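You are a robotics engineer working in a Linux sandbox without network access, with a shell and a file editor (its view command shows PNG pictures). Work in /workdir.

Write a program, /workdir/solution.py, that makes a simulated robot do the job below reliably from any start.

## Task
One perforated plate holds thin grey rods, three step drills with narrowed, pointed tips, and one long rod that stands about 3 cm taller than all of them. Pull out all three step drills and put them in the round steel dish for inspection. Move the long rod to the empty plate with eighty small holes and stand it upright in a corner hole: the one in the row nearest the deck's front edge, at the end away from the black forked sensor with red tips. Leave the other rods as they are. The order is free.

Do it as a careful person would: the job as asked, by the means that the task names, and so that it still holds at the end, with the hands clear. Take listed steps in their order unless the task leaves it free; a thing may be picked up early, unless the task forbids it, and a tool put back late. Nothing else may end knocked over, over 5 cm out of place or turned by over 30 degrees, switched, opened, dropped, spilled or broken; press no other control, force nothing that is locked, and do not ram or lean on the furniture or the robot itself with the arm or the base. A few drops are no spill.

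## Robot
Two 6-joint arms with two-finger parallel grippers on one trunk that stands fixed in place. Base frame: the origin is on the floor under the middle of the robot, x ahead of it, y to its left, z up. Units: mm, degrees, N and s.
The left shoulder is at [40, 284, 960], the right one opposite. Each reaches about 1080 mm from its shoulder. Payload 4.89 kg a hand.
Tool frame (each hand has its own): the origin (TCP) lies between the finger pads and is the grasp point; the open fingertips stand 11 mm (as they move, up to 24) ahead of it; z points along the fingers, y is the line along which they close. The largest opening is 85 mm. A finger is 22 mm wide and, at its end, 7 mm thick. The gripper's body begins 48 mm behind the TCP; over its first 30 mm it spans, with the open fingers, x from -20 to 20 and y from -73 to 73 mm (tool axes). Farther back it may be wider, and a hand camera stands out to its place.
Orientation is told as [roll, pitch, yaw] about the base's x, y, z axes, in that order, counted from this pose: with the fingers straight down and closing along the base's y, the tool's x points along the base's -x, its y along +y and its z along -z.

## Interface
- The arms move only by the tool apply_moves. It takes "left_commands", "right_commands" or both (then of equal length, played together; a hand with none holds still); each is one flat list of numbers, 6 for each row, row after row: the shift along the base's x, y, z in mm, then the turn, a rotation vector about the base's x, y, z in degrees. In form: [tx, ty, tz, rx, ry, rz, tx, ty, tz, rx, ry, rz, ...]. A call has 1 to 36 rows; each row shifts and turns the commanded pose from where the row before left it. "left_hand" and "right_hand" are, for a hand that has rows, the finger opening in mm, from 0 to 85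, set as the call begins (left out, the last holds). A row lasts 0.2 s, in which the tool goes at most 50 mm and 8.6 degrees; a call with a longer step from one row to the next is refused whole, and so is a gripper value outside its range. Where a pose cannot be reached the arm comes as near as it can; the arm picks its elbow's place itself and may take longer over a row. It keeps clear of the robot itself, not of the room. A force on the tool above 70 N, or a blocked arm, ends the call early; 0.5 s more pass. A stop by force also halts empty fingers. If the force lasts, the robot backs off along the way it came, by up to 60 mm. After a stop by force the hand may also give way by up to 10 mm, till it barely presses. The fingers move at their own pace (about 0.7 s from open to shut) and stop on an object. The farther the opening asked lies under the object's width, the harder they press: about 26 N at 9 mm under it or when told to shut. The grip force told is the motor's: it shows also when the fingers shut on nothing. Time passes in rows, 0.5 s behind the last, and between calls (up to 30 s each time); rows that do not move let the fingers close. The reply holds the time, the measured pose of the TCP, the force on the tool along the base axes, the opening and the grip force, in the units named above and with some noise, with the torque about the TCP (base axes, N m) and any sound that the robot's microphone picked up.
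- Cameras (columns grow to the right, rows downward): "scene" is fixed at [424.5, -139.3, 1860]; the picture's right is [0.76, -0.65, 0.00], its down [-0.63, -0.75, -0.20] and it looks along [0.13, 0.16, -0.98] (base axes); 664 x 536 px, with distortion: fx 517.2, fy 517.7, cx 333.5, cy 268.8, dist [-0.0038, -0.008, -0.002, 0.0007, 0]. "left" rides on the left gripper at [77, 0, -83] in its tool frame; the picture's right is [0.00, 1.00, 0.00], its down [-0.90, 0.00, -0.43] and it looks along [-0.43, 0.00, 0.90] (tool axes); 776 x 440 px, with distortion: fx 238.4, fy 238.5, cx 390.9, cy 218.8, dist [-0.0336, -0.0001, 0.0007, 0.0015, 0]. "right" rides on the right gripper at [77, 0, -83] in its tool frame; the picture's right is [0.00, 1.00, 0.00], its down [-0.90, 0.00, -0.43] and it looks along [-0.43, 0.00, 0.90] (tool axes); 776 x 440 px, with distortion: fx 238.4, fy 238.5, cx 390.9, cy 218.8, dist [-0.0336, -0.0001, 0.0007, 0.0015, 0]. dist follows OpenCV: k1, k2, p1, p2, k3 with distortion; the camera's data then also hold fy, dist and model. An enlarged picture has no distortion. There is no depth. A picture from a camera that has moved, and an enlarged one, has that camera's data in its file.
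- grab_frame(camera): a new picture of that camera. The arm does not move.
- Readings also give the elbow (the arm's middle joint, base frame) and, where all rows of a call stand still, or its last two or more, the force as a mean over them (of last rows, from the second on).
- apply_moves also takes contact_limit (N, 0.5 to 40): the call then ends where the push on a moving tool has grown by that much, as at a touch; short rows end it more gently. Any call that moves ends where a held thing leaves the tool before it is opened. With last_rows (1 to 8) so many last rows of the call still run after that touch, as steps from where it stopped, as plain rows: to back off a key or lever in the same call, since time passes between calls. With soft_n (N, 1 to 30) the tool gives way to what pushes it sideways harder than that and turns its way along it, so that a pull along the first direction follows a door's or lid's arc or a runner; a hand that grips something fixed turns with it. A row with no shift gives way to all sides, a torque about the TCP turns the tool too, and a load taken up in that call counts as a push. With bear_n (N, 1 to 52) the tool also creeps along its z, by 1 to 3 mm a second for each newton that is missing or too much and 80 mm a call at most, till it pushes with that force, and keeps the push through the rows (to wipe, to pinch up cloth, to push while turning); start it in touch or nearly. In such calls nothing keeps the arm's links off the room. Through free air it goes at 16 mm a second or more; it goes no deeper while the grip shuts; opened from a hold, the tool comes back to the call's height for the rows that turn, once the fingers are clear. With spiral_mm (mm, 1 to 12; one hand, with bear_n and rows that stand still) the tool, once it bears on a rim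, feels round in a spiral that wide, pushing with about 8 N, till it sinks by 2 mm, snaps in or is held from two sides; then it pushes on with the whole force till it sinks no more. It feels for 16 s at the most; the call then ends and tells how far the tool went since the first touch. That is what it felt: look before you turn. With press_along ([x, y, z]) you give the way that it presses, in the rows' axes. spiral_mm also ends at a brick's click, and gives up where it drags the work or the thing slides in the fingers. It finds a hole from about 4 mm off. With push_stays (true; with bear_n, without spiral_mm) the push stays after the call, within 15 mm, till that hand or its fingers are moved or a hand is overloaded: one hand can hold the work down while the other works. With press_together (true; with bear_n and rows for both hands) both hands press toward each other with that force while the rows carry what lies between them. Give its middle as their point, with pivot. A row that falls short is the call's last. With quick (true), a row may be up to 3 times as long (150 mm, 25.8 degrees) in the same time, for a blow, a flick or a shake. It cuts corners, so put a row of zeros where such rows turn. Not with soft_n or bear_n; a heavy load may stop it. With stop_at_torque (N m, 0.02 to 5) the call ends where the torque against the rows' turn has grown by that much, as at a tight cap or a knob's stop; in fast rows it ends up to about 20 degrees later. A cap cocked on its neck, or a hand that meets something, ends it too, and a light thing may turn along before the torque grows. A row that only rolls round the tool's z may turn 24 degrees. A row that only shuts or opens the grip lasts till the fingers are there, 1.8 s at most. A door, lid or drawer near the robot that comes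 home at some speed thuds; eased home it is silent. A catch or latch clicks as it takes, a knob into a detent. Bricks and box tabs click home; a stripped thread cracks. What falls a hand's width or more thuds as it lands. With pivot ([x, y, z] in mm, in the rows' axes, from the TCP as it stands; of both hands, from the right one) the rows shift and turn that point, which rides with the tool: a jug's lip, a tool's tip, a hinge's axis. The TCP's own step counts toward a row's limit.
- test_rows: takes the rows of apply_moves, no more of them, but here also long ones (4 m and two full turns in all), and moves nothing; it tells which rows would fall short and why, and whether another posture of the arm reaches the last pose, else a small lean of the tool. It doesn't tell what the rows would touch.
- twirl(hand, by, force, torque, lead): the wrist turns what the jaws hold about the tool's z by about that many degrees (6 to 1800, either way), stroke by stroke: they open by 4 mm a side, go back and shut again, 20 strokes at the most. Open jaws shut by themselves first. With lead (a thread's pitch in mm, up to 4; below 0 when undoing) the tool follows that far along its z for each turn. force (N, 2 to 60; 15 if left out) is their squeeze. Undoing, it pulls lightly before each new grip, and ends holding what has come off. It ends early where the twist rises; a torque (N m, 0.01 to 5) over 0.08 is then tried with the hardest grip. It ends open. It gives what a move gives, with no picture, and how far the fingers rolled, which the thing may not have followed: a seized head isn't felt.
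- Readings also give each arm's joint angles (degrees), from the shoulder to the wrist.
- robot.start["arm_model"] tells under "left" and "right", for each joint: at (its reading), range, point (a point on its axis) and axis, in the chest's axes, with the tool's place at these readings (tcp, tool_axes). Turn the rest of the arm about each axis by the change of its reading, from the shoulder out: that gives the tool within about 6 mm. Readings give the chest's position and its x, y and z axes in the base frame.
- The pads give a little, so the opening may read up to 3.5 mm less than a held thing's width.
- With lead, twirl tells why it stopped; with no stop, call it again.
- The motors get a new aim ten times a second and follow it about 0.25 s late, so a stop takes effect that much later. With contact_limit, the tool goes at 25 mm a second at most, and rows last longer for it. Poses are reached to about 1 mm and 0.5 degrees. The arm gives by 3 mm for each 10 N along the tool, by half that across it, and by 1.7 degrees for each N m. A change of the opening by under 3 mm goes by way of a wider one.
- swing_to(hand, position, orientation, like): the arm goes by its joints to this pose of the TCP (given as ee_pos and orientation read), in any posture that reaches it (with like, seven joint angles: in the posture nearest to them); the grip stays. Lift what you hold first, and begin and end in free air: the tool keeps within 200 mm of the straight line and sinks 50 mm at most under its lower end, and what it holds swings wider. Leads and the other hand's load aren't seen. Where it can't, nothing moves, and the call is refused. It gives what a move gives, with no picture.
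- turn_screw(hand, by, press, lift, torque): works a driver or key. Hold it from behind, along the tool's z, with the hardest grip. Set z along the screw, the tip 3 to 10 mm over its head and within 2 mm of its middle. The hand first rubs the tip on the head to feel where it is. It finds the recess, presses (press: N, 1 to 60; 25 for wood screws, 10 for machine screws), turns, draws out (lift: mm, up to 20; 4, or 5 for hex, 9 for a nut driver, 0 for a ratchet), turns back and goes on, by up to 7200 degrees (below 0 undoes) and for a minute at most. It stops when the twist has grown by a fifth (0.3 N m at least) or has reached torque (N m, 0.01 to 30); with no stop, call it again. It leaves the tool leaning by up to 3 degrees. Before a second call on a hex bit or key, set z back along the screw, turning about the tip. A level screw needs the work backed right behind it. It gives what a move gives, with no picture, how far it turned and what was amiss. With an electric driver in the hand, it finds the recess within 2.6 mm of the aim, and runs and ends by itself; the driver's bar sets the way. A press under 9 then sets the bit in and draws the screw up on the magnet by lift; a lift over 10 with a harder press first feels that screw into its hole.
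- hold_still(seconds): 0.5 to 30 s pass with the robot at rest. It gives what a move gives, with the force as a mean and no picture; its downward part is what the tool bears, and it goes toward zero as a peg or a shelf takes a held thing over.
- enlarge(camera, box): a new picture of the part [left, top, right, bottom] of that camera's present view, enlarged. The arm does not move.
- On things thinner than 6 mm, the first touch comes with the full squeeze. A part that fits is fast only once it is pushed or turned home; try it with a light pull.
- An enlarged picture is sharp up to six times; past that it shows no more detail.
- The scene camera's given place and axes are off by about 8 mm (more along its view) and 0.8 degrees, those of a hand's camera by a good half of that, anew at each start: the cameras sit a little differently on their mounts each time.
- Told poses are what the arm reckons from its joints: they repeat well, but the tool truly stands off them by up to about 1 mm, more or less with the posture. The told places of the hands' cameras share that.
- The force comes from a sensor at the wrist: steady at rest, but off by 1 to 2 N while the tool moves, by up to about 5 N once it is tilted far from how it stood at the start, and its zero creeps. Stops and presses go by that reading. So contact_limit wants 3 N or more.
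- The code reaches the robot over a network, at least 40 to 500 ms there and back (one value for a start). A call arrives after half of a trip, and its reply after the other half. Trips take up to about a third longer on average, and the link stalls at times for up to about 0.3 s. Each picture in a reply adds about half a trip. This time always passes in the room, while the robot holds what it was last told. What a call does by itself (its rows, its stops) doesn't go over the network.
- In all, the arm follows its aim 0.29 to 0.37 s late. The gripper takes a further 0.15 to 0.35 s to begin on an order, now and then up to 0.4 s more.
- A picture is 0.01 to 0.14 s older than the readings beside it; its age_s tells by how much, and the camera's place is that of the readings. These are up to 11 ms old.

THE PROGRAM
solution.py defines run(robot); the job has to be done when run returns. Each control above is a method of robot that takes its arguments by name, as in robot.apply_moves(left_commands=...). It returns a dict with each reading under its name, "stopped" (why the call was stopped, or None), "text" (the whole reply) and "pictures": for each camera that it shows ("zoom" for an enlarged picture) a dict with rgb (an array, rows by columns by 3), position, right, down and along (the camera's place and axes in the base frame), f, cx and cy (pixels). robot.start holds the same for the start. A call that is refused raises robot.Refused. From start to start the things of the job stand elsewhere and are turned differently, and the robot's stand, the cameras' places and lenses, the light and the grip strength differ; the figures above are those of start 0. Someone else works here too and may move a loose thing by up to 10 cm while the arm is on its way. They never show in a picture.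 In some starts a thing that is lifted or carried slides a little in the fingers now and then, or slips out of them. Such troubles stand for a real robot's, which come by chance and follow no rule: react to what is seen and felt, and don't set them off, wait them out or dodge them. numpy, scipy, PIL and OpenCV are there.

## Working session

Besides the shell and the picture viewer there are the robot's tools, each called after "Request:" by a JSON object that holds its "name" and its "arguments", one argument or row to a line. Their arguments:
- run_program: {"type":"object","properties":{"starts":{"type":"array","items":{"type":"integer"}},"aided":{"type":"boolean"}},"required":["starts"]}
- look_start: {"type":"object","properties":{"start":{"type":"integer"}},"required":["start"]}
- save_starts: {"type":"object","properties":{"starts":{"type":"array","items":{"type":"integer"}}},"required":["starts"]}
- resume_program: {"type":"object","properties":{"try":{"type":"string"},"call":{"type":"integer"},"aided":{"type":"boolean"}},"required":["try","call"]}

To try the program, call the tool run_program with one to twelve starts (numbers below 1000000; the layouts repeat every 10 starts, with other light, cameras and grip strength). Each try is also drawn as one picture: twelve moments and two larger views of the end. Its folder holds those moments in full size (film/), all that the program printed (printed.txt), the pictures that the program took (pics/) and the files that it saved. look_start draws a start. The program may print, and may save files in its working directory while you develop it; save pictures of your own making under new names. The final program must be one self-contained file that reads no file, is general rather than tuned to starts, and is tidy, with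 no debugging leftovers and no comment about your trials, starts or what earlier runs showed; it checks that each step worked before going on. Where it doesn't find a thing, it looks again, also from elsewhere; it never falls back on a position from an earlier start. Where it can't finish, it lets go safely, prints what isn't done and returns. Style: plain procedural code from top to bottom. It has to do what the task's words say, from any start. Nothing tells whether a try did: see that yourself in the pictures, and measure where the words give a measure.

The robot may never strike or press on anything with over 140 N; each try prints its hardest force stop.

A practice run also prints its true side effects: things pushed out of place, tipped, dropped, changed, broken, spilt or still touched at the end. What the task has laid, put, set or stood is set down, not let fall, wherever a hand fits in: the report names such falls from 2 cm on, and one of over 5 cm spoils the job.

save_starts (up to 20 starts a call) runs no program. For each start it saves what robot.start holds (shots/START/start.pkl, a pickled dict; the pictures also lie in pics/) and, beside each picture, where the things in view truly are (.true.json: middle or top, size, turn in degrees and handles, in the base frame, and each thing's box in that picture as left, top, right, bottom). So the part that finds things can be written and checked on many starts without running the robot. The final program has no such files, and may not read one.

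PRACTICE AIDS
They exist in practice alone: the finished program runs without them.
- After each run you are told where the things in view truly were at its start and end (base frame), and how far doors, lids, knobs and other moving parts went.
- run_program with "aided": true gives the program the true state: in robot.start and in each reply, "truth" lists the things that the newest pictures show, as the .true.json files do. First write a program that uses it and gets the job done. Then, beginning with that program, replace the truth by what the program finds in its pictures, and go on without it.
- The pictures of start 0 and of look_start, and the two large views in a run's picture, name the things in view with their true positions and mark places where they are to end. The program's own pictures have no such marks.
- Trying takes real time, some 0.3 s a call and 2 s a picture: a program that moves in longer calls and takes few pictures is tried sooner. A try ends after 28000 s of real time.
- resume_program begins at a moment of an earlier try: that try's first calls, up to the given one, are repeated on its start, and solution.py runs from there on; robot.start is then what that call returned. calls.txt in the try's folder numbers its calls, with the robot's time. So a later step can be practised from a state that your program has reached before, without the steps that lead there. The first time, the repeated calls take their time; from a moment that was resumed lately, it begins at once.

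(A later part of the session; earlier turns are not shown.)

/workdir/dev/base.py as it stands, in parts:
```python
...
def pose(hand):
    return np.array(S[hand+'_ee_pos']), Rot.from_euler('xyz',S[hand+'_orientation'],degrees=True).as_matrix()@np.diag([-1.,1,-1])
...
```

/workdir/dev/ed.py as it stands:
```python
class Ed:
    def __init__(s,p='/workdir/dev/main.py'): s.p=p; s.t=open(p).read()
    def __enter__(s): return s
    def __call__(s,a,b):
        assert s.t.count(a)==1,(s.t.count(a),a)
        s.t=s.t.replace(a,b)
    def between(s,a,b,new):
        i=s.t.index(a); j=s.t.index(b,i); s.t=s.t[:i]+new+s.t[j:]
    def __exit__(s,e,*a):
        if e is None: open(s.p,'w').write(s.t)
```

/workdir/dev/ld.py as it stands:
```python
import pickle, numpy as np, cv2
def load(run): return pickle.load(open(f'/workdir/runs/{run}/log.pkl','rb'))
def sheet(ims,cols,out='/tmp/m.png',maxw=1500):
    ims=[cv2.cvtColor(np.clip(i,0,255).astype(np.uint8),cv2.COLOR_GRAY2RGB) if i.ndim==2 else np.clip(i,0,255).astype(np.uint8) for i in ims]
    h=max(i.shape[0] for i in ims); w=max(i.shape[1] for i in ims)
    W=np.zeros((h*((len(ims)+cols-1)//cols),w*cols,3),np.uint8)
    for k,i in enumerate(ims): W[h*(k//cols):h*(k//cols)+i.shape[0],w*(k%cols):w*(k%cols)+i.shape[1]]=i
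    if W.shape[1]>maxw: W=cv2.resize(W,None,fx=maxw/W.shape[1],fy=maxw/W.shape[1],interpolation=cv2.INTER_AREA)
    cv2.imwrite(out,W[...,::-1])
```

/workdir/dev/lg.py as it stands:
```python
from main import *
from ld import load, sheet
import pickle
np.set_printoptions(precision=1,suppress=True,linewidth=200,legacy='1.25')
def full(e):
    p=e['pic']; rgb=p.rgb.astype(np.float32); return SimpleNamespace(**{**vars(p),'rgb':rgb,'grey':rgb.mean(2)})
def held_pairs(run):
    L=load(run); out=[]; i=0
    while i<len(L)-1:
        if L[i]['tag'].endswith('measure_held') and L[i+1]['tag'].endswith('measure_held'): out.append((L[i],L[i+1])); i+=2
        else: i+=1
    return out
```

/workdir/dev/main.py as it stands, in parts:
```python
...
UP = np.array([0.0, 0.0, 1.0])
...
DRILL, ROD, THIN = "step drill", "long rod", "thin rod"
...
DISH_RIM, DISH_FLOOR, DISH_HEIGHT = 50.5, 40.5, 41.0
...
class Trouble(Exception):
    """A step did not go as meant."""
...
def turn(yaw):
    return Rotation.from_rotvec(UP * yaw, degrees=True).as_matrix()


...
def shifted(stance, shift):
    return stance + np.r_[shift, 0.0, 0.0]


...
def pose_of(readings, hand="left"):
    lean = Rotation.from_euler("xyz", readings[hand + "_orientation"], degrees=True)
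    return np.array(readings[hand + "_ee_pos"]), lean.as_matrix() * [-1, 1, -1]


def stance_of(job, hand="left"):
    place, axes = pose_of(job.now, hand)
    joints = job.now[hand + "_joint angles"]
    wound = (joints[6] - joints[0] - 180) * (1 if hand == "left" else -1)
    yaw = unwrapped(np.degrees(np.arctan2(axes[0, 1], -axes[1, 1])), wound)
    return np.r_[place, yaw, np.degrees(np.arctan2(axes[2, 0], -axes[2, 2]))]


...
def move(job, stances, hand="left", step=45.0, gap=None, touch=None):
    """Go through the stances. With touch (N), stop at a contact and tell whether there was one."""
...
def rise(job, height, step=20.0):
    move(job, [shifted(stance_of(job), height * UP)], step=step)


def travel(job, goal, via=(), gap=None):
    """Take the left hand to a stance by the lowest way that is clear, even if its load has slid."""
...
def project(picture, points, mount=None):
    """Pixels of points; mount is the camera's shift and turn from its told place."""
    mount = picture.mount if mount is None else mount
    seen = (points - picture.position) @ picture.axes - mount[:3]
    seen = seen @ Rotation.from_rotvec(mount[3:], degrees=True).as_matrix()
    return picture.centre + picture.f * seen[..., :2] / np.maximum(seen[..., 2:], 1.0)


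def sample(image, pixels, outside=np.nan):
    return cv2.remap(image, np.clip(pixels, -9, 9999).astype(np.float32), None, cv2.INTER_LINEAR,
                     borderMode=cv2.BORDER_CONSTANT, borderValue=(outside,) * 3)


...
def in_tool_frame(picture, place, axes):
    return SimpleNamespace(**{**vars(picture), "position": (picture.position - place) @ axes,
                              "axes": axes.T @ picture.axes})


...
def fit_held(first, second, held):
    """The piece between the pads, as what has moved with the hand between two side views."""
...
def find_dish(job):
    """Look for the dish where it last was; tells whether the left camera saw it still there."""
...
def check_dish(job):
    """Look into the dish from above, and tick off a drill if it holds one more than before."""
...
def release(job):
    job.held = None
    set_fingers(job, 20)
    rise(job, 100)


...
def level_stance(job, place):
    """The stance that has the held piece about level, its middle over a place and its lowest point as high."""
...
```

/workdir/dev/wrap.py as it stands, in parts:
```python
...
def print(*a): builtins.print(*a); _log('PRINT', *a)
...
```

Request:
{"name": "run_program", "arguments": {
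  "starts": [0,2,4,5,6,7],
  "aided": true
}}

```text
start 0: the program ran to its end; ended at 301 s after 116 calls; force stops 0; side effects: none; picture: runs/007_start0/film.png
truly, at the start (base frame, mm): step drill middle [958.0, -79.0, 906.0], turned 10.0 degrees; weighing dish middle [420.0, -121.0, 820.0], turned 38.0 degrees; step drill middle [959.0, -10.0, 906.0], turned -90.0 degrees; step drill middle [958.0, -27.0, 906.0], turned -40.0 degrees; long carbide rod middle [958.0, -44.0, 924.0], turned -90.0 degrees; plate D row 1 hole 10 top [614.0, -72.0, 865.0], turned -89.0 degrees; green start button middle [536.0, -385.0, 850.0], slid to -0.0 (shut 0.0, open 4.0); black stop button middle [536.0, -435.0, 850.0], slid to -0.0 (shut 0.0, open 4.0); blue count clear button middle [536.0, -485.0, 850.0], slid to -0.0 (shut 0.0, open 4.0); console emergency stop middle [519.0, -600.0, 935.0], slid to 0.0 (shut 0.0, open 8.0); cell light switch middle [531.0, -556.0, 852.0], turned to 90.0 degrees (shut 0.0, open 90.0); eighty-hole perforated plate middle [674.0, 6.0, 876.0], turned -89.0 degrees; thin carbide rod middle [836.0, -76.0, 907.0], turned -117.0 degrees; main switch middle [531.0, -631.0, 852.0], turned to 90.0 degrees (shut 0.0, open 90.0); thin carbide rod middle [836.0, -59.0, 907.0], turned -154.0 degrees; thin carbide rod middle [836.0, -42.0, 907.0], turned 169.0 degrees
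truly, at the end (base frame, mm): step drill middle [414.0, -129.0, 819.0], turned -101.0 degrees; weighing dish middle [419.0, -119.0, 820.0], turned 37.0 degrees; step drill middle [418.0, -119.0, 817.0], turned 86.0 degrees; step drill middle [418.0, -109.0, 821.0], turned -93.0 degrees; long carbide rod middle [615.0, -73.0, 924.0], turned -78.0 degrees; plate D row 1 hole 10 top [614.0, -72.0, 865.0], turned -89.0 degrees; console emergency stop middle [519.0, -600.0, 935.0], slid to 0.0 (shut 0.0, open 8.0); eighty-hole perforated plate middle [674.0, 6.0, 876.0], turned -89.0 degrees; green start button middle [536.0, -385.0, 850.0], slid to -0.0 (shut 0.0, open 4.0); cell light switch middle [531.0, -556.0, 852.0], turned to 90.0 degrees (shut 0.0, open 90.0); blue count clear button middle [536.0, -485.0, 850.0], slid to -0.0 (shut 0.0, open 4.0); black stop button middle [536.0, -435.0, 850.0], slid to -0.0 (shut 0.0, open 4.0); thin carbide rod middle [836.0, -76.0, 907.0], turned -117.0 degrees; thin carbide rod middle [836.0, -59.0, 907.0], turned -154.0 degrees; thin carbide rod middle [836.0, -42.0, 907.0], turned 169.0 degrees; thin carbide rod middle [837.0, -25.0, 907.0], turned 132.0 degrees
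truly, parts that move: green start button slides from 0 (shut) to 4 (open) mm: -0 at the start, -0 to -0 on the way, -0 at the end; black stop button slides from 0 (shut) to 4 (open) mm: -0 at the start, -0 to -0 on the way, -0 at the end; blue count clear button slides from 0 (shut) to 4 (open) mm: -0 at the start, -0 to -0 on the way, -0 at the end; console emergency stop slides from 0 (shut) to 8 (open) mm: 0 at the start, 0 to 0 on the way, 0 at the end; cell light switch turns from 0 (shut) to 90 (open) degrees: 90 at the start, 90 to 90 on the way, 90 at the end; main switch turns from 0 (shut) to 90 (open) degrees: 90 at the start, 90 to 90 on the way, 90 at the end; jaws drawer slides from 0 (shut) to 420 (open) mm: 0 at the start, 0 to 0 on the way, 0 at the end
Done: the three step drills lie in the dish and the long rod stands in its hole.

start 2: the program ran to its end; ended at 282 s after 117 calls; force stops 0; side effects: none; picture: runs/007_start2/film.png
truly, at the start (base frame, mm): step drill middle [958.0, -28.0, 906.0], turned 10.0 degrees; weighing dish middle [413.0, 189.0, 820.0], turned 85.0 degrees; step drill middle [959.0, 40.0, 906.0], turned -90.0 degrees; step drill middle [958.0, 23.0, 906.0], turned -40.0 degrees; long carbide rod middle [958.0, 6.0, 924.0], turned -90.0 degrees; plate D row 1 hole 10 top [614.0, -22.0, 865.0], turned -89.0 degrees; green start button middle [536.0, -335.0, 850.0], slid to -0.0 (shut 0.0, open 4.0); eighty-hole perforated plate middle [674.0, 56.0, 876.0], turned -89.0 degrees; black stop button middle [536.0, -385.0, 850.0], slid to -0.0 (shut 0.0, open 4.0); blue count clear button middle [536.0, -435.0, 850.0], slid to -0.0 (shut 0.0, open 4.0); thin carbide rod middle [838.0,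 128.0, 907.0], turned -90.0 degrees; thin carbide rod middle [836.0, -26.0, 907.0], turned -117.0 degrees; thin carbide rod middle [838.0, 111.0, 907.0], turned -53.0 degrees; thin carbide rod middle [836.0, -9.0, 907.0], turned -154.0 degrees; thin carbide rod middle [838.0, 94.0, 907.0], turned -16.0 degrees; thin carbide rod middle [838.0, 77.0, 907.0], turned 21.0 degrees
truly, at the end (base frame, mm): step drill middle [408.0, 180.0, 822.0], turned -94.0 degrees; weighing dish middle [409.0, 190.0, 820.0], turned 84.0 degrees; step drill middle [409.0, 189.0, 816.0], turned 85.0 degrees; step drill middle [407.0, 201.0, 819.0], turned -111.0 degrees; long carbide rod middle [613.0, -22.0, 924.0], turned -78.0 degrees; plate D row 1 hole 10 top [614.0, -22.0, 865.0], turned -89.0 degrees; console emergency stop middle [519.0, -550.0, 935.0], slid to 0.0 (shut 0.0, open 8.0); eighty-hole perforated plate middle [674.0, 56.0, 876.0], turned -89.0 degrees; cell light switch middle [532.0, -506.0, 852.0], turned to 90.0 degrees (shut 0.0, open 90.0); blue count clear button middle [536.0, -435.0, 850.0], slid to -0.0 (shut 0.0, open 4.0); main switch middle [532.0, -581.0, 852.0], turned to 90.0 degrees (shut 0.0, open 90.0); black stop button middle [536.0, -385.0, 850.0], slid to -0.0 (shut 0.0, open 4.0); jaws drawer middle [452.0, 285.0, 687.0], slid to 0.0 (shut 0.0, open 420.0); green start button middle [536.0, -335.0, 850.0], slid to -0.0 (shut 0.0, open 4.0); thin carbide rod middle [838.0, 128.0, 907.0], turned -90.0 degrees; thin carbide rod middle [838.0, 111.0, 907.0], turned -53.0 degrees
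truly, parts that move: green start button slides from 0 (shut) to 4 (open) mm: -0 at the start, -0 to -0 on the way, -0 at the end; black stop button slides from 0 (shut) to 4 (open) mm: -0 at the start, -0 to -0 on the way, -0 at the end; blue count clear button slides from 0 (shut) to 4 (open) mm: -0 at the start, -0 to -0 on the way, -0 at the end; console emergency stop slides from 0 (shut) to 8 (open) mm: 0 at the start, 0 to 0 on the way, 0 at the end; cell light switch turns from 0 (shut) to 90 (open) degrees: 90 at the start, 90 to 90 on the way, 90 at the end; main switch turns from 0 (shut) to 90 (open) degrees: 90 at the start, 90 to 90 on the way, 90 at the end; jaws drawer slides from 0 (shut) to 420 (open) mm: 0 at the start, 0 to 0 on the way, 0 at the end
Done: the three step drills lie in the dish and the long rod stands in its hole.

start 4: the program ran to its end; ended at 264 s after 117 calls; force stops 0; side effects: none; picture: runs/007_start4/film.png
truly, at the start (base frame, mm): step drill middle [958.0, -79.0, 906.0], turned 10.0 degrees; weighing dish middle [311.0, -33.0, 820.0], turned -21.0 degrees; step drill middle [959.0, -10.0, 906.0], turned -90.0 degrees; step drill middle [958.0, -27.0, 906.0], turned -40.0 degrees; long carbide rod middle [958.0, -44.0, 924.0], turned -90.0 degrees; plate D row 1 hole 10 top [614.0, -72.0, 865.0], turned -89.0 degrees; eighty-hole perforated plate middle [674.0, 6.0, 876.0], turned -89.0 degrees; green start button middle [536.0, -385.0, 850.0], slid to -0.0 (shut 0.0, open 4.0); black stop button middle [536.0, -435.0, 850.0], slid to -0.0 (shut 0.0, open 4.0); blue count clear button middle [536.0, -485.0, 850.0], slid to -0.0 (shut 0.0, open 4.0); thin carbide rod middle [838.0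, 78.0, 907.0], turned -90.0 degrees; thin carbide rod middle [838.0, 61.0, 907.0], turned -53.0 degrees; thin carbide rod middle [838.0, 44.0, 907.0], turned -16.0 degrees; thin carbide rod middle [838.0, 27.0, 907.0], turned 21.0 degrees; thin carbide rod middle [856.0, 78.0, 907.0], turned -90.0 degrees; thin carbide rod middle [837.0, 9.0, 907.0], turned 58.0 degrees
truly, at the end (base frame, mm): step drill middle [306.0, -41.0, 822.0], turned -94.0 degrees; weighing dish middle [307.0, -31.0, 820.0], turned -23.0 degrees; step drill middle [307.0, -32.0, 815.0], turned 86.0 degrees; step drill middle [305.0, -21.0, 819.0], turned -170.0 degrees; long carbide rod middle [614.0, -72.0, 924.0], turned -75.0 degrees; plate D row 1 hole 10 top [614.0, -72.0, 865.0], turned -89.0 degrees; console emergency stop middle [519.0, -600.0, 935.0], slid to 0.0 (shut 0.0, open 8.0); cell light switch middle [531.0, -556.0, 852.0], turned to 90.0 degrees (shut 0.0, open 90.0); blue count clear button middle [536.0, -485.0, 850.0], slid to -0.0 (shut 0.0, open 4.0); main switch middle [531.0, -631.0, 852.0], turned to 90.0 degrees (shut 0.0, open 90.0); black stop button middle [536.0, -435.0, 850.0], slid to -0.0 (shut 0.0, open 4.0); eighty-hole perforated plate middle [674.0, 6.0, 876.0], turned -89.0 degrees; green start button middle [536.0, -385.0, 850.0], slid to -0.0 (shut 0.0, open 4.0)
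truly, parts that move: green start button slides from 0 (shut) to 4 (open) mm: -0 at the start, -0 to -0 on the way, -0 at the end; black stop button slides from 0 (shut) to 4 (open) mm: -0 at the start, -0 to -0 on the way, -0 at the end; blue count clear button slides from 0 (shut) to 4 (open) mm: -0 at the start, -0 to -0 on the way, -0 at the end; console emergency stop slides from 0 (shut) to 8 (open) mm: 0 at the start, 0 to 0 on the way, 0 at the end; cell light switch turns from 0 (shut) to 90 (open) degrees: 90 at the start, 90 to 90 on the way, 90 at the end; main switch turns from 0 (shut) to 90 (open) degrees: 90 at the start, 90 to 90 on the way, 90 at the end; jaws drawer slides from 0 (shut) to 420 (open) mm: 0 at the start, 0 to 0 on the way, 0 at the end; collets drawer slides from 0 (shut) to 420 (open) mm: 0 at the start, 0 to 0 on the way, 0 at the end
Done: the three step drills lie in the dish and the long rod stands in its hole.

start 5: the program ran to its end; ended at 550 s after 254 calls; force stops 0; side effects: none; picture: runs/007_start5/film.png
truly, at the start (base frame, mm): step drill middle [958.0, -129.0, 906.0], turned 10.0 degrees; weighing dish middle [311.0, -28.0, 820.0], turned -73.0 degrees; step drill middle [959.0, -60.0, 906.0], turned -90.0 degrees; step drill middle [958.0, -77.0, 906.0], turned -40.0 degrees; long carbide rod middle [958.0, -94.0, 924.0], turned -90.0 degrees; plate D row 1 hole 10 top [614.0, -122.0, 865.0], turned -89.0 degrees; green start button middle [536.0, -435.0, 850.0], slid to -0.0 (shut 0.0, open 4.0); eighty-hole perforated plate middle [674.0, -44.0, 876.0], turned -89.0 degrees; thin carbide rod middle [838.0, 28.0, 907.0], turned -90.0 degrees; black stop button middle [536.0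, -485.0, 850.0], slid to -0.0 (shut 0.0, open 4.0); thin carbide rod middle [838.0, 11.0, 907.0], turned -53.0 degrees; thin carbide rod middle [856.0, 28.0, 907.0], turned -90.0 degrees; thin carbide rod middle [838.0, -6.0, 907.0], turned -16.0 degrees; thin carbide rod middle [838.0, -23.0, 907.0], turned 21.0 degrees; cranked gripper jaw middle [823.0, 248.0, 806.0], turned -90.0 degrees; thin carbide rod middle [836.0, -126.0, 907.0], turned -117.0 degrees
truly, at the end (base frame, mm): step drill middle [299.0, -10.0, 822.0], turned -92.0 degrees; weighing dish middle [299.0, -20.0, 820.0], turned -78.0 degrees; step drill middle [299.0, -20.0, 814.0], turned -98.0 degrees; step drill middle [299.0, -31.0, 825.0], turned -90.0 degrees; long carbide rod middle [614.0, -122.0, 924.0], turned -74.0 degrees; plate D row 1 hole 10 top [614.0, -122.0, 865.0], turned -89.0 degrees; console emergency stop middle [519.0, -650.0, 935.0], slid to 0.0 (shut 0.0, open 8.0); cell light switch middle [531.0, -606.0, 852.0], turned to 90.0 degrees (shut 0.0, open 90.0); blue count clear button middle [536.0, -535.0, 850.0], slid to -0.0 (shut 0.0, open 4.0); main switch middle [531.0, -681.0, 852.0], turned to 90.0 degrees (shut 0.0, open 90.0); black stop button middle [536.0, -485.0, 850.0], slid to -0.0 (shut 0.0, open 4.0); eighty-hole perforated plate middle [674.0, -44.0, 876.0], turned -89.0 degrees; green start button middle [536.0, -435.0, 850.0], slid to -0.0 (shut 0.0, open 4.0); jaws drawer middle [452.0, 185.0, 687.0], slid to 0.0 (shut 0.0, open 420.0)
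truly, parts that move: green start button slides from 0 (shut) to 4 (open) mm: -0 at the start, -0 to -0 on the way, -0 at the end; black stop button slides from 0 (shut) to 4 (open) mm: -0 at the start, -0 to -0 on the way, -0 at the end; console emergency stop slides from 0 (shut) to 8 (open) mm: 0 at the start, 0 to 0 on the way, 0 at the end; blue count clear button slides from 0 (shut) to 4 (open) mm: -0 at the start, -0 to -0 on the way, -0 at the end; cell light switch turns from 0 (shut) to 90 (open) degrees: 90 at the start, 90 to 90 on the way, 90 at the end; main switch turns from 0 (shut) to 90 (open) degrees: 90 at the start, 90 to 90 on the way, 90 at the end; jaws drawer slides from 0 (shut) to 420 (open) mm: 0 at the start, 0 to 0 on the way, 0 at the end; collets drawer slides from 0 (shut) to 420 (open) mm: 0 at the start, 0 to 0 on the way, 0 at the end
put_in_dish: the step drill did not go into the dish
put_in_dish: the step drill did not go into the dish
put_in_dish: the step drill did not go into the dish
put_in_dish: the step drill did not go into the dish
put_in_dish: the step drill slipped out of the fingers
Done: the three step drills lie in the dish and the long rod stands in its hole.

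start 6: the program ran to its end; ended at 629 s after 253 calls; force stops 0; side effects: none; picture: runs/007_start6/film.png
truly, at the start (base frame, mm): step drill middle [958.0, -29.0, 906.0], turned 10.0 degrees; weighing dish middle [348.0, 370.0, 820.0], turned -174.0 degrees; step drill middle [959.0, 40.0, 906.0], turned -90.0 degrees; step drill middle [958.0, 23.0, 906.0], turned -40.0 degrees; long carbide rod middle [958.0, 6.0, 924.0], turned -90.0 degrees; plate D row 1 hole 10 top [614.0, -22.0, 865.0], turned -89.0 degrees; green start button middle [536.0, -335.0, 850.0], slid to -0.0 (shut 0.0, open 4.0); black stop button middle [536.0, -385.0, 850.0], slid to -0.0 (shut 0.0, open 4.0); blue count clear button middle [536.0, -435.0, 850.0], slid to -0.0 (shut 0.0, open 4.0); thin carbide rod middle [838.0, 128.0, 907.0], turned -90.0 degrees; cranked gripper jaw middle [823.0, 348.0, 806.0], turned -90.0 degrees; thin carbide rod middle [838.0, 111.0, 907.0], turned -53.0 degrees; console emergency stop middle [519.0, -550.0, 935.0], slid to 0.0 (shut 0.0, open 8.0); thin carbide rod middle [856.0, 128.0, 907.0], turned -90.0 degrees; eighty-hole perforated plate middle [674.0, 56.0, 876.0], turned -89.0 degrees; thin carbide rod middle [838.0, 94.0, 907.0], turned -16.0 degrees
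truly, at the end (base frame, mm): step drill middle [349.0, 355.0, 821.0], turned 166.0 degrees; weighing dish middle [347.0, 368.0, 820.0], turned -175.0 degrees; step drill middle [347.0, 366.0, 816.0], turned -114.0 degrees; step drill middle [352.0, 375.0, 819.0], turned 52.0 degrees; long carbide rod middle [614.0, -22.0, 924.0], turned -71.0 degrees; plate D row 1 hole 10 top [614.0, -22.0, 865.0], turned -89.0 degrees; console emergency stop middle [519.0, -550.0, 935.0], slid to 0.0 (shut 0.0, open 8.0); cell light switch middle [531.0, -506.0, 852.0], turned to 90.0 degrees (shut 0.0, open 90.0); blue count clear button middle [536.0, -435.0, 850.0], slid to -0.0 (shut 0.0, open 4.0); main switch middle [531.0, -581.0, 852.0], turned to 90.0 degrees (shut 0.0, open 90.0); black stop button middle [536.0, -385.0, 850.0], slid to -0.0 (shut 0.0, open 4.0); jaws drawer middle [452.0, 285.0, 687.0], slid to 0.0 (shut 0.0, open 420.0); green start button middle [536.0, -335.0, 850.0], slid to -0.0 (shut 0.0, open 4.0)
truly, parts that move: green start button slides from 0 (shut) to 4 (open) mm: -0 at the start, -0 to -0 on the way, -0 at the end; black stop button slides from 0 (shut) to 4 (open) mm: -0 at the start, -0 to -0 on the way, -0 at the end; blue count clear button slides from 0 (shut) to 4 (open) mm: -0 at the start, -0 to -0 on the way, -0 at the end; console emergency stop slides from 0 (shut) to 8 (open) mm: 0 at the start, 0 to 0 on the way, 0 at the end; cell light switch turns from 0 (shut) to 90 (open) degrees: 90 at the start, 90 to 90 on the way, 90 at the end; main switch turns from 0 (shut) to 90 (open) degrees: 90 at the start, 90 to 90 on the way, 90 at the end; jaws drawer slides from 0 (shut) to 420 (open) mm: 0 at the start, 0 to 0 on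 the way, 0 at the end; collets drawer slides from 0 (shut) to 420 (open) mm: 0 at the start, 0 to 0 on the way, 0 at the end
put_in_dish: the step drill did not go into the dish
put_in_dish: the step drill did not go into the dish
put_in_dish: the step drill did not go into the dish
put_in_dish: the step drill did not go into the dish
put_in_dish: the step drill slipped out of the fingers
Done: the three step drills lie in the dish and the long rod stands in its hole.

start 7: the program ran to its end; ended at 477 s after 218 calls; force stops 0; side effects: none; picture: runs/007_start7/film.png
truly, at the start (base frame, mm): step drill middle [958.0, -79.0, 906.0], turned 10.0 degrees; weighing dish middle [463.0, 22.0, 820.0], turned 36.0 degrees; step drill middle [959.0, -10.0, 906.0], turned -90.0 degrees; step drill middle [958.0, -27.0, 906.0], turned -40.0 degrees; long carbide rod middle [958.0, -44.0, 924.0], turned -90.0 degrees; plate D row 1 hole 10 top [614.0, -72.0, 865.0], turned -89.0 degrees; green start button middle [536.0, -385.0, 850.0], slid to -0.0 (shut 0.0, open 4.0); black stop button middle [536.0, -435.0, 850.0], slid to -0.0 (shut 0.0, open 4.0); eighty-hole perforated plate middle [674.0, 6.0, 876.0], turned -89.0 degrees; blue count clear button middle [536.0, -485.0, 850.0], slid to -0.0 (shut 0.0, open 4.0); console emergency stop middle [519.0, -600.0, 935.0], slid to 0.0 (shut 0.0, open 8.0); thin carbide rod middle [836.0, -76.0, 907.0], turned -117.0 degrees; thin carbide rod middle [838.0, 78.0, 907.0], turned -90.0 degrees; thin carbide rod middle [838.0, 61.0, 907.0], turned -53.0 degrees; thin carbide rod middle [836.0, -59.0, 907.0], turned -154.0 degrees; thin carbide rod middle [838.0, 44.0, 907.0], turned -16.0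 degrees
truly, at the end (base frame, mm): step drill middle [462.0, 12.0, 822.0], turned -73.0 degrees; weighing dish middle [461.0, 22.0, 820.0], turned 35.0 degrees; step drill middle [461.0, 22.0, 816.0], turned -86.0 degrees; step drill middle [458.0, 33.0, 820.0], turned -153.0 degrees; long carbide rod middle [614.0, -72.0, 924.0], turned -77.0 degrees; plate D row 1 hole 10 top [615.0, -73.0, 865.0], turned -89.0 degrees; eighty-hole perforated plate middle [674.0, 6.0, 876.0], turned -89.0 degrees; console emergency stop middle [519.0, -600.0, 935.0], slid to 0.0 (shut 0.0, open 8.0); cell light switch middle [531.0, -556.0, 852.0], turned to 90.0 degrees (shut 0.0, open 90.0); blue count clear button middle [536.0, -485.0, 850.0], slid to -0.0 (shut 0.0, open 4.0); main switch middle [531.0, -631.0, 852.0], turned to 90.0 degrees (shut 0.0, open 90.0); black stop button middle [536.0, -435.0, 850.0], slid to -0.0 (shut 0.0, open 4.0); thin carbide rod middle [837.0, 9.0, 907.0], turned 58.0 degrees; thin carbide rod middle [837.0, 27.0, 907.0], turned 21.0 degrees; thin carbide rod middle [837.0, -8.0, 907.0], turned 95.0 degrees; thin carbide rod middle [838.0, 44.0, 907.0], turned -16.0 degrees
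truly, parts that move: green start button slides from 0 (shut) to 4 (open) mm: -0 at the start, -0 to -0 on the way, -0 at the end; black stop button slides from 0 (shut) to 4 (open) mm: -0 at the start, -0 to -0 on the way, -0 at the end; blue count clear button slides from 0 (shut) to 4 (open) mm: -0 at the start, -0 to -0 on the way, -0 at the end; console emergency stop slides from 0 (shut) to 8 (open) mm: 0 at the start, 0 to 0 on the way, 0 at the end; cell light switch turns from 0 (shut) to 90 (open) degrees: 90 at the start, 90 to 90 on the way, 90 at the end; main switch turns from 0 (shut) to 90 (open) degrees: 90 at the start, 90 to 90 on the way, 90 at the end; jaws drawer slides from 0 (shut) to 420 (open) mm: 0 at the start, 0 to 0 on the way, 0 at the end
put_in_dish: the step drill slipped out of the fingers
put_in_dish: there is no clear way for the hand
put_in_dish: there is no clear way for the hand
put_in_dish: there is no clear way for the hand
put_in_dish: there is no clear way for the hand
Done: the three step drills lie in the dish and the long rod stands in its hole.
```

```bash
cd /workdir && cat > dev/sh.sh <<'E'
#!/bin/bash
sed -E "s/stopped in row [0-9]+ \(left hand\): the force on the tool changed[^[]*  (step|long)/TOUCH \1/; s/stopped in row [0-9]+ \(left hand\): //; s/; the commanded pose[a-z ]*//; s/\{'contact_limit': ([0-9]+)\}/cl\1/; s/\{'left_hand': ([0-9.]+)\}/g\1/; s/ +/ /g" | cut -c1-170
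E
chmod +x dev/sh.sh; for s in 0 4 5 6; do echo == $s; grep -E "MEASURED|contact_limit': 4|PRINT|COVER|bear_n" runs/007_start$s/log.txt | dev/sh.sh; done; grep -B12 -m1 "no clear" runs/007_start7/log.txt | dev/sh.sh
```

```text
== 0
MEASURED [-3.5 0. 24.4] slant 70.0 tilt 89.9 true step [-4.2 0.5 24.9] tilt 90
 l 120.4 24 [ 406.5 -120.4 838.7 -180. -20.1] gap 10.8 cl4 TOUCH step [-3.9 0.4 25.6] tilt 90
COVER 0.21 ['long rod', 'step drill', 'step drill']
MEASURED [-1.4 0. 23.7] slant 70.0 tilt 90.1 true step [-1.2 0.1 25. ] tilt 90
 l 181.8 24 [ 407.6 -108.5 848.7 -180. -20.1] gap 11.2 cl4 TOUCH step [-2. -0.5 24.9] tilt 90
COVER 0.37 ['long rod', 'step drill']
MEASURED [-4.2 0. 12.5] slant 65.0 tilt 0.1 true long [-5.6 0.9 14.1] tilt 0
 l 230.6 24 [608.1 -64.3 934.8 -50. 65.4] gap 10.8 cl4 TOUCH long [-5.2 0.3 14.6] tilt 0
MEASURED [-3.5 0. 22.3] slant 60.0 tilt 85.0 true step [-4.2 0.2 23.2] tilt 85
 l 290.8 24 [ 403.9 -133.1 847.9 -180. -25.2] gap 10.8 cl4 TOUCH step [-3.4 -0. 23.6] tilt 85
COVER 0.54 []
PRINT Done: the three step drills lie in the dish and the long rod stands in its hole.
== 4
MEASURED [-5.6 0. 25.1] slant 71.0 tilt 90.8 true step [-4.4 0.3 25. ] tilt 90
 l 102.6 24 [ 297.5 -32.8 836.6 -179.7 -19.4] gap 10.8 cl4 TOUCH step [-4.6 -0.3 24.5] tilt 90
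COVER 0.21 ['long rod', 'step drill', 'step drill']
MEASURED [-6.3 0. 23.7] slant 68.0 tilt 88.0 true step [-4.6 -0.3 23.1] tilt 88
 l 158.4 24 [ 295.1 -20.8 846.3 -180.2 -21.8] gap 10.8 cl4 TOUCH step [-4.8 -0.3 22.7] tilt 90
COVER 0.42 ['long rod', 'step drill']
MEASURED [-11.9 0. 15.3] slant 65.0 tilt 0.3 true long [-9.7 0.2 14.4] tilt 0
 l 199.1 24 [609.2 -65.6 964.3 -49.8 65. ] gap 10.8 cl4 TOUCH long [-10.2 -0.2 14.3] tilt 0
 l 204.6 5 [608.5 -65.2 939.2 -49.9 64.7] gap 10.8 {'bear_n': 6, 'spiral_mm': 5, 'press_along': [0, 0, -1]} it sank and bears again, or is held from two sides[-10. 0.1 14
MEASURED [-9.1 0. 22.3] slant 71.0 tilt 91.0 true step [-7.1 0.1 21. ] tilt 90
 l 256.0 24 [ 292.8 -43.9 846.3 -180.2 -19.1] gap 10.8 cl4 TOUCH step [-6.5 -0.1 21.6] tilt 89
COVER 0.56 []
PRINT Done: the three step drills lie in the dish and the long rod stands in its hole.
== 5
MEASURED [-21.7 0. 27.9] slant 70.0 tilt 89.9 true step [-20.2 0.2 28.5] tilt 90
 l 104.5 24 [ 280.8 -28.5 834.8 -180.1 -20.4] gap 10.8 cl4 TOUCH step [-20.5 0.5 28.7] tilt 90
COVER 0.26 ['long rod', 'step drill', 'step drill']
MEASURED [-16.1 0. 24.4] slant 67.0 tilt 86.9 true step [-8.8 -0.2 23.3] tilt 89
 l 157.7 24 [ 285. -16.4 862.2 -180.3 -23.1] gap 10.8 cl4 TOUCH step [-9. 0.5 24.7] tilt 88
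PRINT put_in_dish: the step drill did not go into the dish
MEASURED [-16.1 0. 27.2] slant 66.0 tilt 89.0 true step [-8.7 -0. 24.6] tilt 88
 l 171.8 24 [ 283.8 -16.7 862.1 -179.7 -23.9] gap 10.8 cl4 TOUCH step [-8.9 0.5 24.8] tilt 88
PRINT put_in_dish: the step drill did not go into the dish
MEASURED [-15.4 0. 26.5] slant 64.0 tilt 87.9 true step [-8.7 -0.1 24.8] tilt 88
 l 185.9 24 [ 284.1 -16.9 862.2 -179.9 -25.2] gap 10.8 cl4 TOUCH step [-8.9 -0.1 25.4] tilt 89
PRINT put_in_dish: the step drill did not go into the dish
MEASURED [-16.1 0. 28.6] slant 58.0 tilt 83.0 true step [-8.5 0.3 25.7] tilt 84
 l 200.5 24 [ 282.5 -16.5 860.1 -180.1 -25. ] gap 10.8 cl4 TOUCH step [-8.3 0.5 26. ] tilt 83
PRINT put_in_dish: the step drill did not go into the dish
 l 211.8 25 [ 610.6 245.7 835.4 -180.2 -25. ] gap 10.8 cl4 TOUCH step [-7.6 0.4 27.2] tilt 79
COVER 0.26 ['long rod', 'step drill', 'step drill']
MEASURED [-12.6 0. 14.6] slant 65.0 tilt 0.2 true long [-11.1 -0.3 14. ] tilt 0
 l 329.8 24 [ 609.4 -115.9 964.7 -49.9 65.3] gap 10.8 cl4 TOUCH long [-10.8 -0.3 14.1] tilt 0
 l 335.1 5 [ 608.9 -115.8 939.8 -49.9 65. ] gap 10.8 {'bear_n': 6, 'spiral_mm': 5, 'press_along': [0, 0, -1]} it sank and bears again, or is held from two sides[-10.9 0.1
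MEASURED [-28. 0. 34.9] slant 60.0 tilt 84.7 true step [-25.3 0.4 34.7] tilt 84
 l 393.4 24 [ 269. -16.8 850.4 -179.8 -25. ] gap 10.8 cl4 TOUCH step [-25.8 -0.3 34.5] tilt 85
COVER 0.43 ['step drill']
PRINT put_in_dish: the step drill slipped out of the fingers
COVER 0.44 ['step drill']
MEASURED [-2.1 0. 18.8] slant 90.0 tilt 89.9 true step [-0.9 0.3 19.7] tilt 90
 l 541.1 24 [ 298.8 -35.8 844.1 -180.1 0.1] gap 10.8 cl4 TOUCH step [-0.2 0.7 19.1] tilt 90
COVER 0.63 []
PRINT Done: the three step drills lie in the dish and the long rod stands in its hole.
== 6
MEASURED [-6.3 0. 23.7] slant 70.0 tilt 89.9 true step [-5.1 -0.1 23.2] tilt 90
 l 121.1 24 [361.9 362.3 835.7 -25.1 -20.3] gap 10.8 cl4 TOUCH step [-5.5 -0.2 23.1] tilt 90
COVER 0.18 ['long rod', 'step drill', 'step drill']
MEASURED [-7.7 0. 24.4] slant 67.0 tilt 87.1 true step [-4.9 -0.4 23.9] tilt 87
 l 185.2 24 [366.1 372.4 847.6 -24.8 -23.1] gap 10.8 cl4 TOUCH step [-5.4 0.3 23.6] tilt 90
COVER 0.35 ['long rod', 'step drill']
MEASURED [-28.7 0. 23.7] slant 66.0 tilt 1.2 true long [-27.6 -0.3 23.4] tilt 0
 l 236.1 24 [606.6 -14.9 983.8 -50.3 66.1] gap 10.8 cl4 TOUCH long [-27.4 -0.3 24.1] tilt 1
 l 244.8 5 [607.1 -12.2 959.4 -50.5 65.1] gap 10.8 {'bear_n': 6, 'spiral_mm': 5, 'press_along': [0, 0, -1]} it sank and bears again, or is held from two sides[-27.4 -0.4 
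MEASURED [-9.1 0. 21.6] slant 69.0 tilt 88.9 true step [-7.5 0.1 21.7] tilt 90
 l 301.8 24 [366.1 348.7 861.4 -25.4 -21.1] gap 10.8 cl4 TOUCH step [-7.3 -0.1 21.5] tilt 90
PRINT put_in_dish: the step drill did not go into the dish
MEASURED [-9.8 0. 22.3] slant 68.0 tilt 88.9 true step [-6.8 -0.2 21.5] tilt 90
 l 317.8 24 [367.8 346.9 861.5 -24.7 -22.2] gap 10.8 cl4 TOUCH step [-7.4 0.2 21.9] tilt 90
PRINT put_in_dish: the step drill did not go into the dish
MEASURED [-9.1 0. 22.3] slant 66.0 tilt 87.8 true step [-6.9 -0.1 21.6] tilt 88
 l 333.8 24 [366.3 348.9 861.3 -25. -24.2] gap 10.8 cl4 TOUCH step [-7.1 0.5 22.1] tilt 90
PRINT put_in_dish: the step drill did not go into the dish
MEASURED [-9.8 0. 23. ] slant 65.0 tilt 88.6 true step [-6.6 0.5 22.2] tilt 89
 l 349.9 24 [367.3 347.4 861.6 -24.7 -25.1] gap 10.8 cl4 TOUCH step [-7.2 -0.1 21.7] tilt 89
PRINT put_in_dish: the step drill did not go into the dish
 l 361.5 25 [652.1 337.9 826.9 -24.8 -24.9] gap 10.8 cl4 TOUCH step [-7.2 -0.6 22. ] tilt 89
COVER 0.35 ['step drill']
PRINT put_in_dish: the step drill slipped out of the fingers
COVER 0.35 ['step drill']
MEASURED [-23.1 0. 19.5] slant 89.5 tilt 96.9 true step [-22.2 -0.7 19.6] tilt 82
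 l 619.7 24 [ 324.4 357.3 849.7 -180.2 -0.7] gap 10.8 cl4 the force on the tool changed by as much as was asked[-22.4 -0.2 19. ] tilt 88
COVER 0.53 []
PRINT Done: the three step drills lie in the dish and the long rod stands in its hole.
FOUND step drill [501. 151.8 804.1] [10. -0.6 0. ] ([502.0, 154.0, 811.0], 101, 66.0)
 l 318.9 2 [ 658.8 5.7 1038.7 -195. -4.8] gap 84.8 
>> pick
PLAN step drill [501. 151.8 804.1] (8.1, array([ 491. , 152.4, 824.6, -363.5, 0. ]), 24.0, array([10. , -0. , 20.5]), 90)
 cpu plan_grip 10.7
 l 335.2 24 [ 490.4 153. 934.8 -363.7 -0.2] gap 24.1 g24.0 step [ 11.9 -1.1 123.8] tilt 101
 l 341.9 30 [ 491.1 152.7 823.8 -363.2 0.1] gap 24.1 cl5 TOUCH step [10.8 -2. 12.8] tilt 101
 l 343.0 2 [ 491.2 152.6 824.8 -363.2 0.1] gap 24.1 step [10.7 -2.1 13.8] tilt 101
 l 344.9 4 [ 491.1 152.4 824.8 -363.2 0.2] gap 10.9 g0.0 step [10.9 -0.2 13.8] tilt 101
 l 347.2 8 [ 491.2 152.7 859.6 -363.2 0.1] gap 10.9 cl15 step [10.8 0. 13.6] tilt 101
 l 348.9 5 [ 490.5 152.8 929.6 -363.2 0.2] gap 10.9 step [11.5 0.2 13.6] tilt 101
>> put_in_dish
PRINT put_in_dish: there is no clear way for the hand
```

```bash
cd /workdir/dev && cat > t8.py <<'E'
from lg import *
import main,sys,glob,os
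ims=[]; b0=main.best_bar; keep={}
def bb(signs,sh,*a):
    r=b0(signs,sh,*a)
    if not keep or r[0]>keep['r'][0]: keep.update(s=signs,sh=sh,r=r)
    return r
main.best_bar=bb; R=[]
for run in sorted(sum([glob.glob('/workdir/runs/'+g) for g in sys.argv[1:]],[])):
  for a,b in held_pairs(os.path.basename(run)):
    P=[in_tool_frame(full(e),*pose_of(e['now'])) for e in (a,b)]; keep.clear()
    try: fit_held(*P,a['job']['held'])
    except Trouble: pass
    p,A=pose_of(b['now']); t=min([t for t in b['now']['truth'] if t['name'] in('step drill','long carbide rod')],key=lambda t:np.linalg.norm(p-t['centre']))
    sc,m,ax=keep['r']; d=m-(t['centre']-p)@A; tl=np.degrees(np.arccos(-(A@ax)[2]))
    R.append((run[-10:],t['name'][:4],np.array([100*sc,d@ax,np.cross(d,ax)[1],min(abs(tl-t['tilt']),abs(180-tl-t['tilt']))]),[(255*(sample(p.rgb,project(p,keep['sh']),0.)/255)**.7)[100:280,70:330] for p in P]+[(keep['s']*127+127)[100:280,70:330]]))
for k in('step','long'):
    E=np.array([r[2] for r in R if r[1]==k]); print(k,len(E),'mean',E.mean(0),'sd',E.std(0),'min',E.min(0),'max',E.max(0))
R.sort(key=lambda r:-np.abs(r[2][1:]).max()); 
for r in R[:8]: print(r[:3])
sheet(sum([r[3] for r in R[:8]],[]),6,maxw=1560)
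E
python t8.py '006*' '007*'
```

```text
step 30 mean [40.8  1.5  0.4  0.5] sd [4.7 2.8 0.8 0.5] min [28.8 -2.5 -1.4  0. ] max [53.9  7.9  1.8  2.1]
long 8 mean [43.2  1.7  0.3  0.9] sd [6.  1.7 0.7 0.9] min [34.2 -1.9 -0.6  0.1] max [52.9  3.9  2.   2.6]
('007_start5', 'step', array([37.4,  7.9,  1.6,  1. ]))
('007_start5', 'step', array([37.8,  7.8,  0.6,  1. ]))
('007_start5', 'step', array([36.5,  7.2,  1.8,  2.1]))
('007_start5', 'step', array([36.9,  6.8,  1.4,  0.1]))
('006_start1', 'long', array([34.2,  3.9, -0.6,  2.6]))
('006_start1', 'long', array([34.3,  3.5,  0.2,  2.1]))
('007_start6', 'step', array([36.9,  3.3,  0.6,  0.4]))
('007_start6', 'step', array([36.6,  3.1,  0.4,  1.1]))
```

View /tmp/m.png

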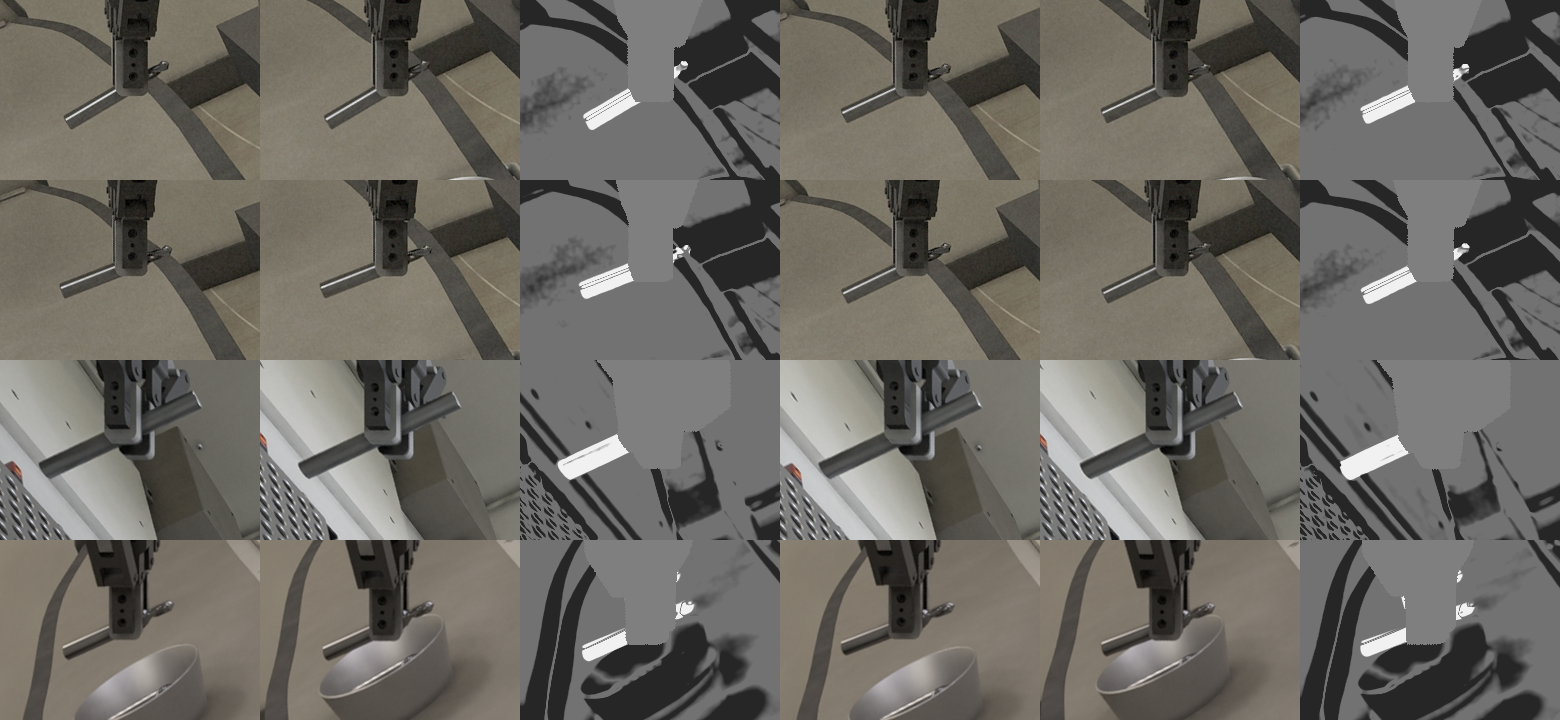

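```bash
cd /workdir/dev && python - <<'E'
from ed import Ed
with Ed() as r:
    r("signs = moved * (1 - stayed) - 0.6 * stayed - 0.1","signs = moved * (1 - stayed) - 0.2 * stayed - 0.2")
    r("if score < 0.08 or","if score < 0.05 or")
    r("bites = (17, 9.5, 6, 3.5) if piece.kind == ROD else (9.5, 6, 3.5)","bites = (18 if piece.kind == ROD else 14, 11.5, 9.5, 7, 4.5)")
    r("merit = 2 * np.sqrt(bite) - 0.1","merit = 3 * np.sqrt(bite) - 0.1")
    r("merit + 5.5 < best[0]","merit + 4.5 < best[0]"); r("merit += min(room, 5) +","merit += min(room, 4) +")
    r("""    detour = [np.r_[roomy, here[3:]], np.r_[roomy, goal[3:]]]
    for middle, level in product((via, detour), job.empty[2] + np.r_[-100, 0:220:20]):
""","""    detours = [[np.r_[spot, here[3:]], np.r_[spot, goal[3:]]] for spot in (here[:3], goal[:3], roomy)]
    for middle, level in product((via, (), *detours), job.empty[2] + np.r_[-100, -30:220:20]):
""")
    r.between("    berth = np.array(","def stand_rod",'''    for _ in range(4):
        over_dish = level_stance(job, job.dish + (DISH_HEIGHT + 16) * UP)
        if abs(over_dish[3] - stance_of(job)[3]) > 5:
            travel(job, shifted(over_dish, 20 * UP))
        move(job, [over_dish], step=25)
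        if find_dish(job):
            break
    else:
        raise Trouble("the dish does not show from above")
    # Each drill comes down a little to its own side; one that meets the rim is tried further along.
    berth = (-5, 5, 0)[job.to_do.count(DRILL) - 1]
    for along in (0, 6, -6, 12, -12):
        floor = level_stance(job, job.dish + turn(over_dish[3]) @ [along, berth, 0])
        move(job, [shifted(floor, (DISH_HEIGHT + 14) * UP)])
        move(job, [floor], step=2.5, touch=4)
        if stance_of(job)[2] < floor[2] + DISH_HEIGHT - 7:
            break
        rise(job, 14)
    else:
        raise Trouble("the step drill did not go into the dish")
    release(job)
    check_dish(job)


''')
E
python t8.py '006*' '007*'; python t6.py | cut -c1-75 | head -15; cat main.py wrap.py > ../solution.py
```

```text
step 30 mean [35.4  0.9  0.4  0.4] sd [4.3 1.6 0.8 0.4] min [23.2 -2.4 -1.4  0. ] max [47.   3.2  1.6  1.3]
long 8 mean [38.1  1.7  0.5  0.9] sd [5.3 1.7 0.6 0.9] min [30.4 -1.9 -0.1  0.1] max [47.2  4.1  2.   2.6]
('006_start1', 'long', array([30.6,  4.1,  0.4,  2.1]))
('006_start1', 'long', array([30.4,  3.6,  0.1,  2.6]))
('007_start6', 'step', array([33.8,  3.2, -0.1,  0.2]))
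('007_start6', 'step', array([31.3,  3.1,  0.4,  1.1]))
('007_start6', 'step', array([34.3,  2.8,  0.7,  0.1]))
('007_start5', 'step', array([32.2,  2.8,  1.4,  1.1]))
('007_start6', 'step', array([31.7,  2.6,  0.3,  0.4]))
('007_start7', 'step', array([40.9, -2.4, -0.5,  0.3]))
-50 0
   step drill [ 954.1  -40.9 1025.   -76.    70. ] [-6.5  0.  22.9] 29
   step drill [ 952.5  -58.5 1025.   -72.    70. ] [-6.5  0.  22.9] 19
   long rod [ 953.9  -86.8 1040.9  -60.    65. ] [-7.3  0.  12.6] 7
   step drill [ 952.2 -117.4 1026.1  -64.    60. ] [-6.9  0.  18.2] 1
50 0
   step drill [ 958.2   57.1 1025.1  -88.    70. ] [-7.5  0.  20.6] 38
   step drill [ 957.3   39.9 1025.1  -86.    70. ] [-7.5  0.  20.6] 26
   long rod [ 953.9   13.2 1040.9  -60.    65. ] [-7.3  0.  12.6] 9
   step drill [ 952.2  -17.4 1026.1  -64.    60. ] [-6.9  0.  18.2] 1
0 0
   step drill [ 954.1    9.1 1025.   -76.    70. ] [-6.5  0.  22.9] 35
   step drill [ 952.5   -8.5 1025.   -72.    70. ] [-6.5  0.  22.9] 23
   long rod [ 953.9  -36.8 1040.9  -60.    65. ] [-7.3  0.  12.6] 8
   step drill [ 952.2  -67.4 1026.1  -64.    60. ] [-6.9  0.  18.2] 1
```

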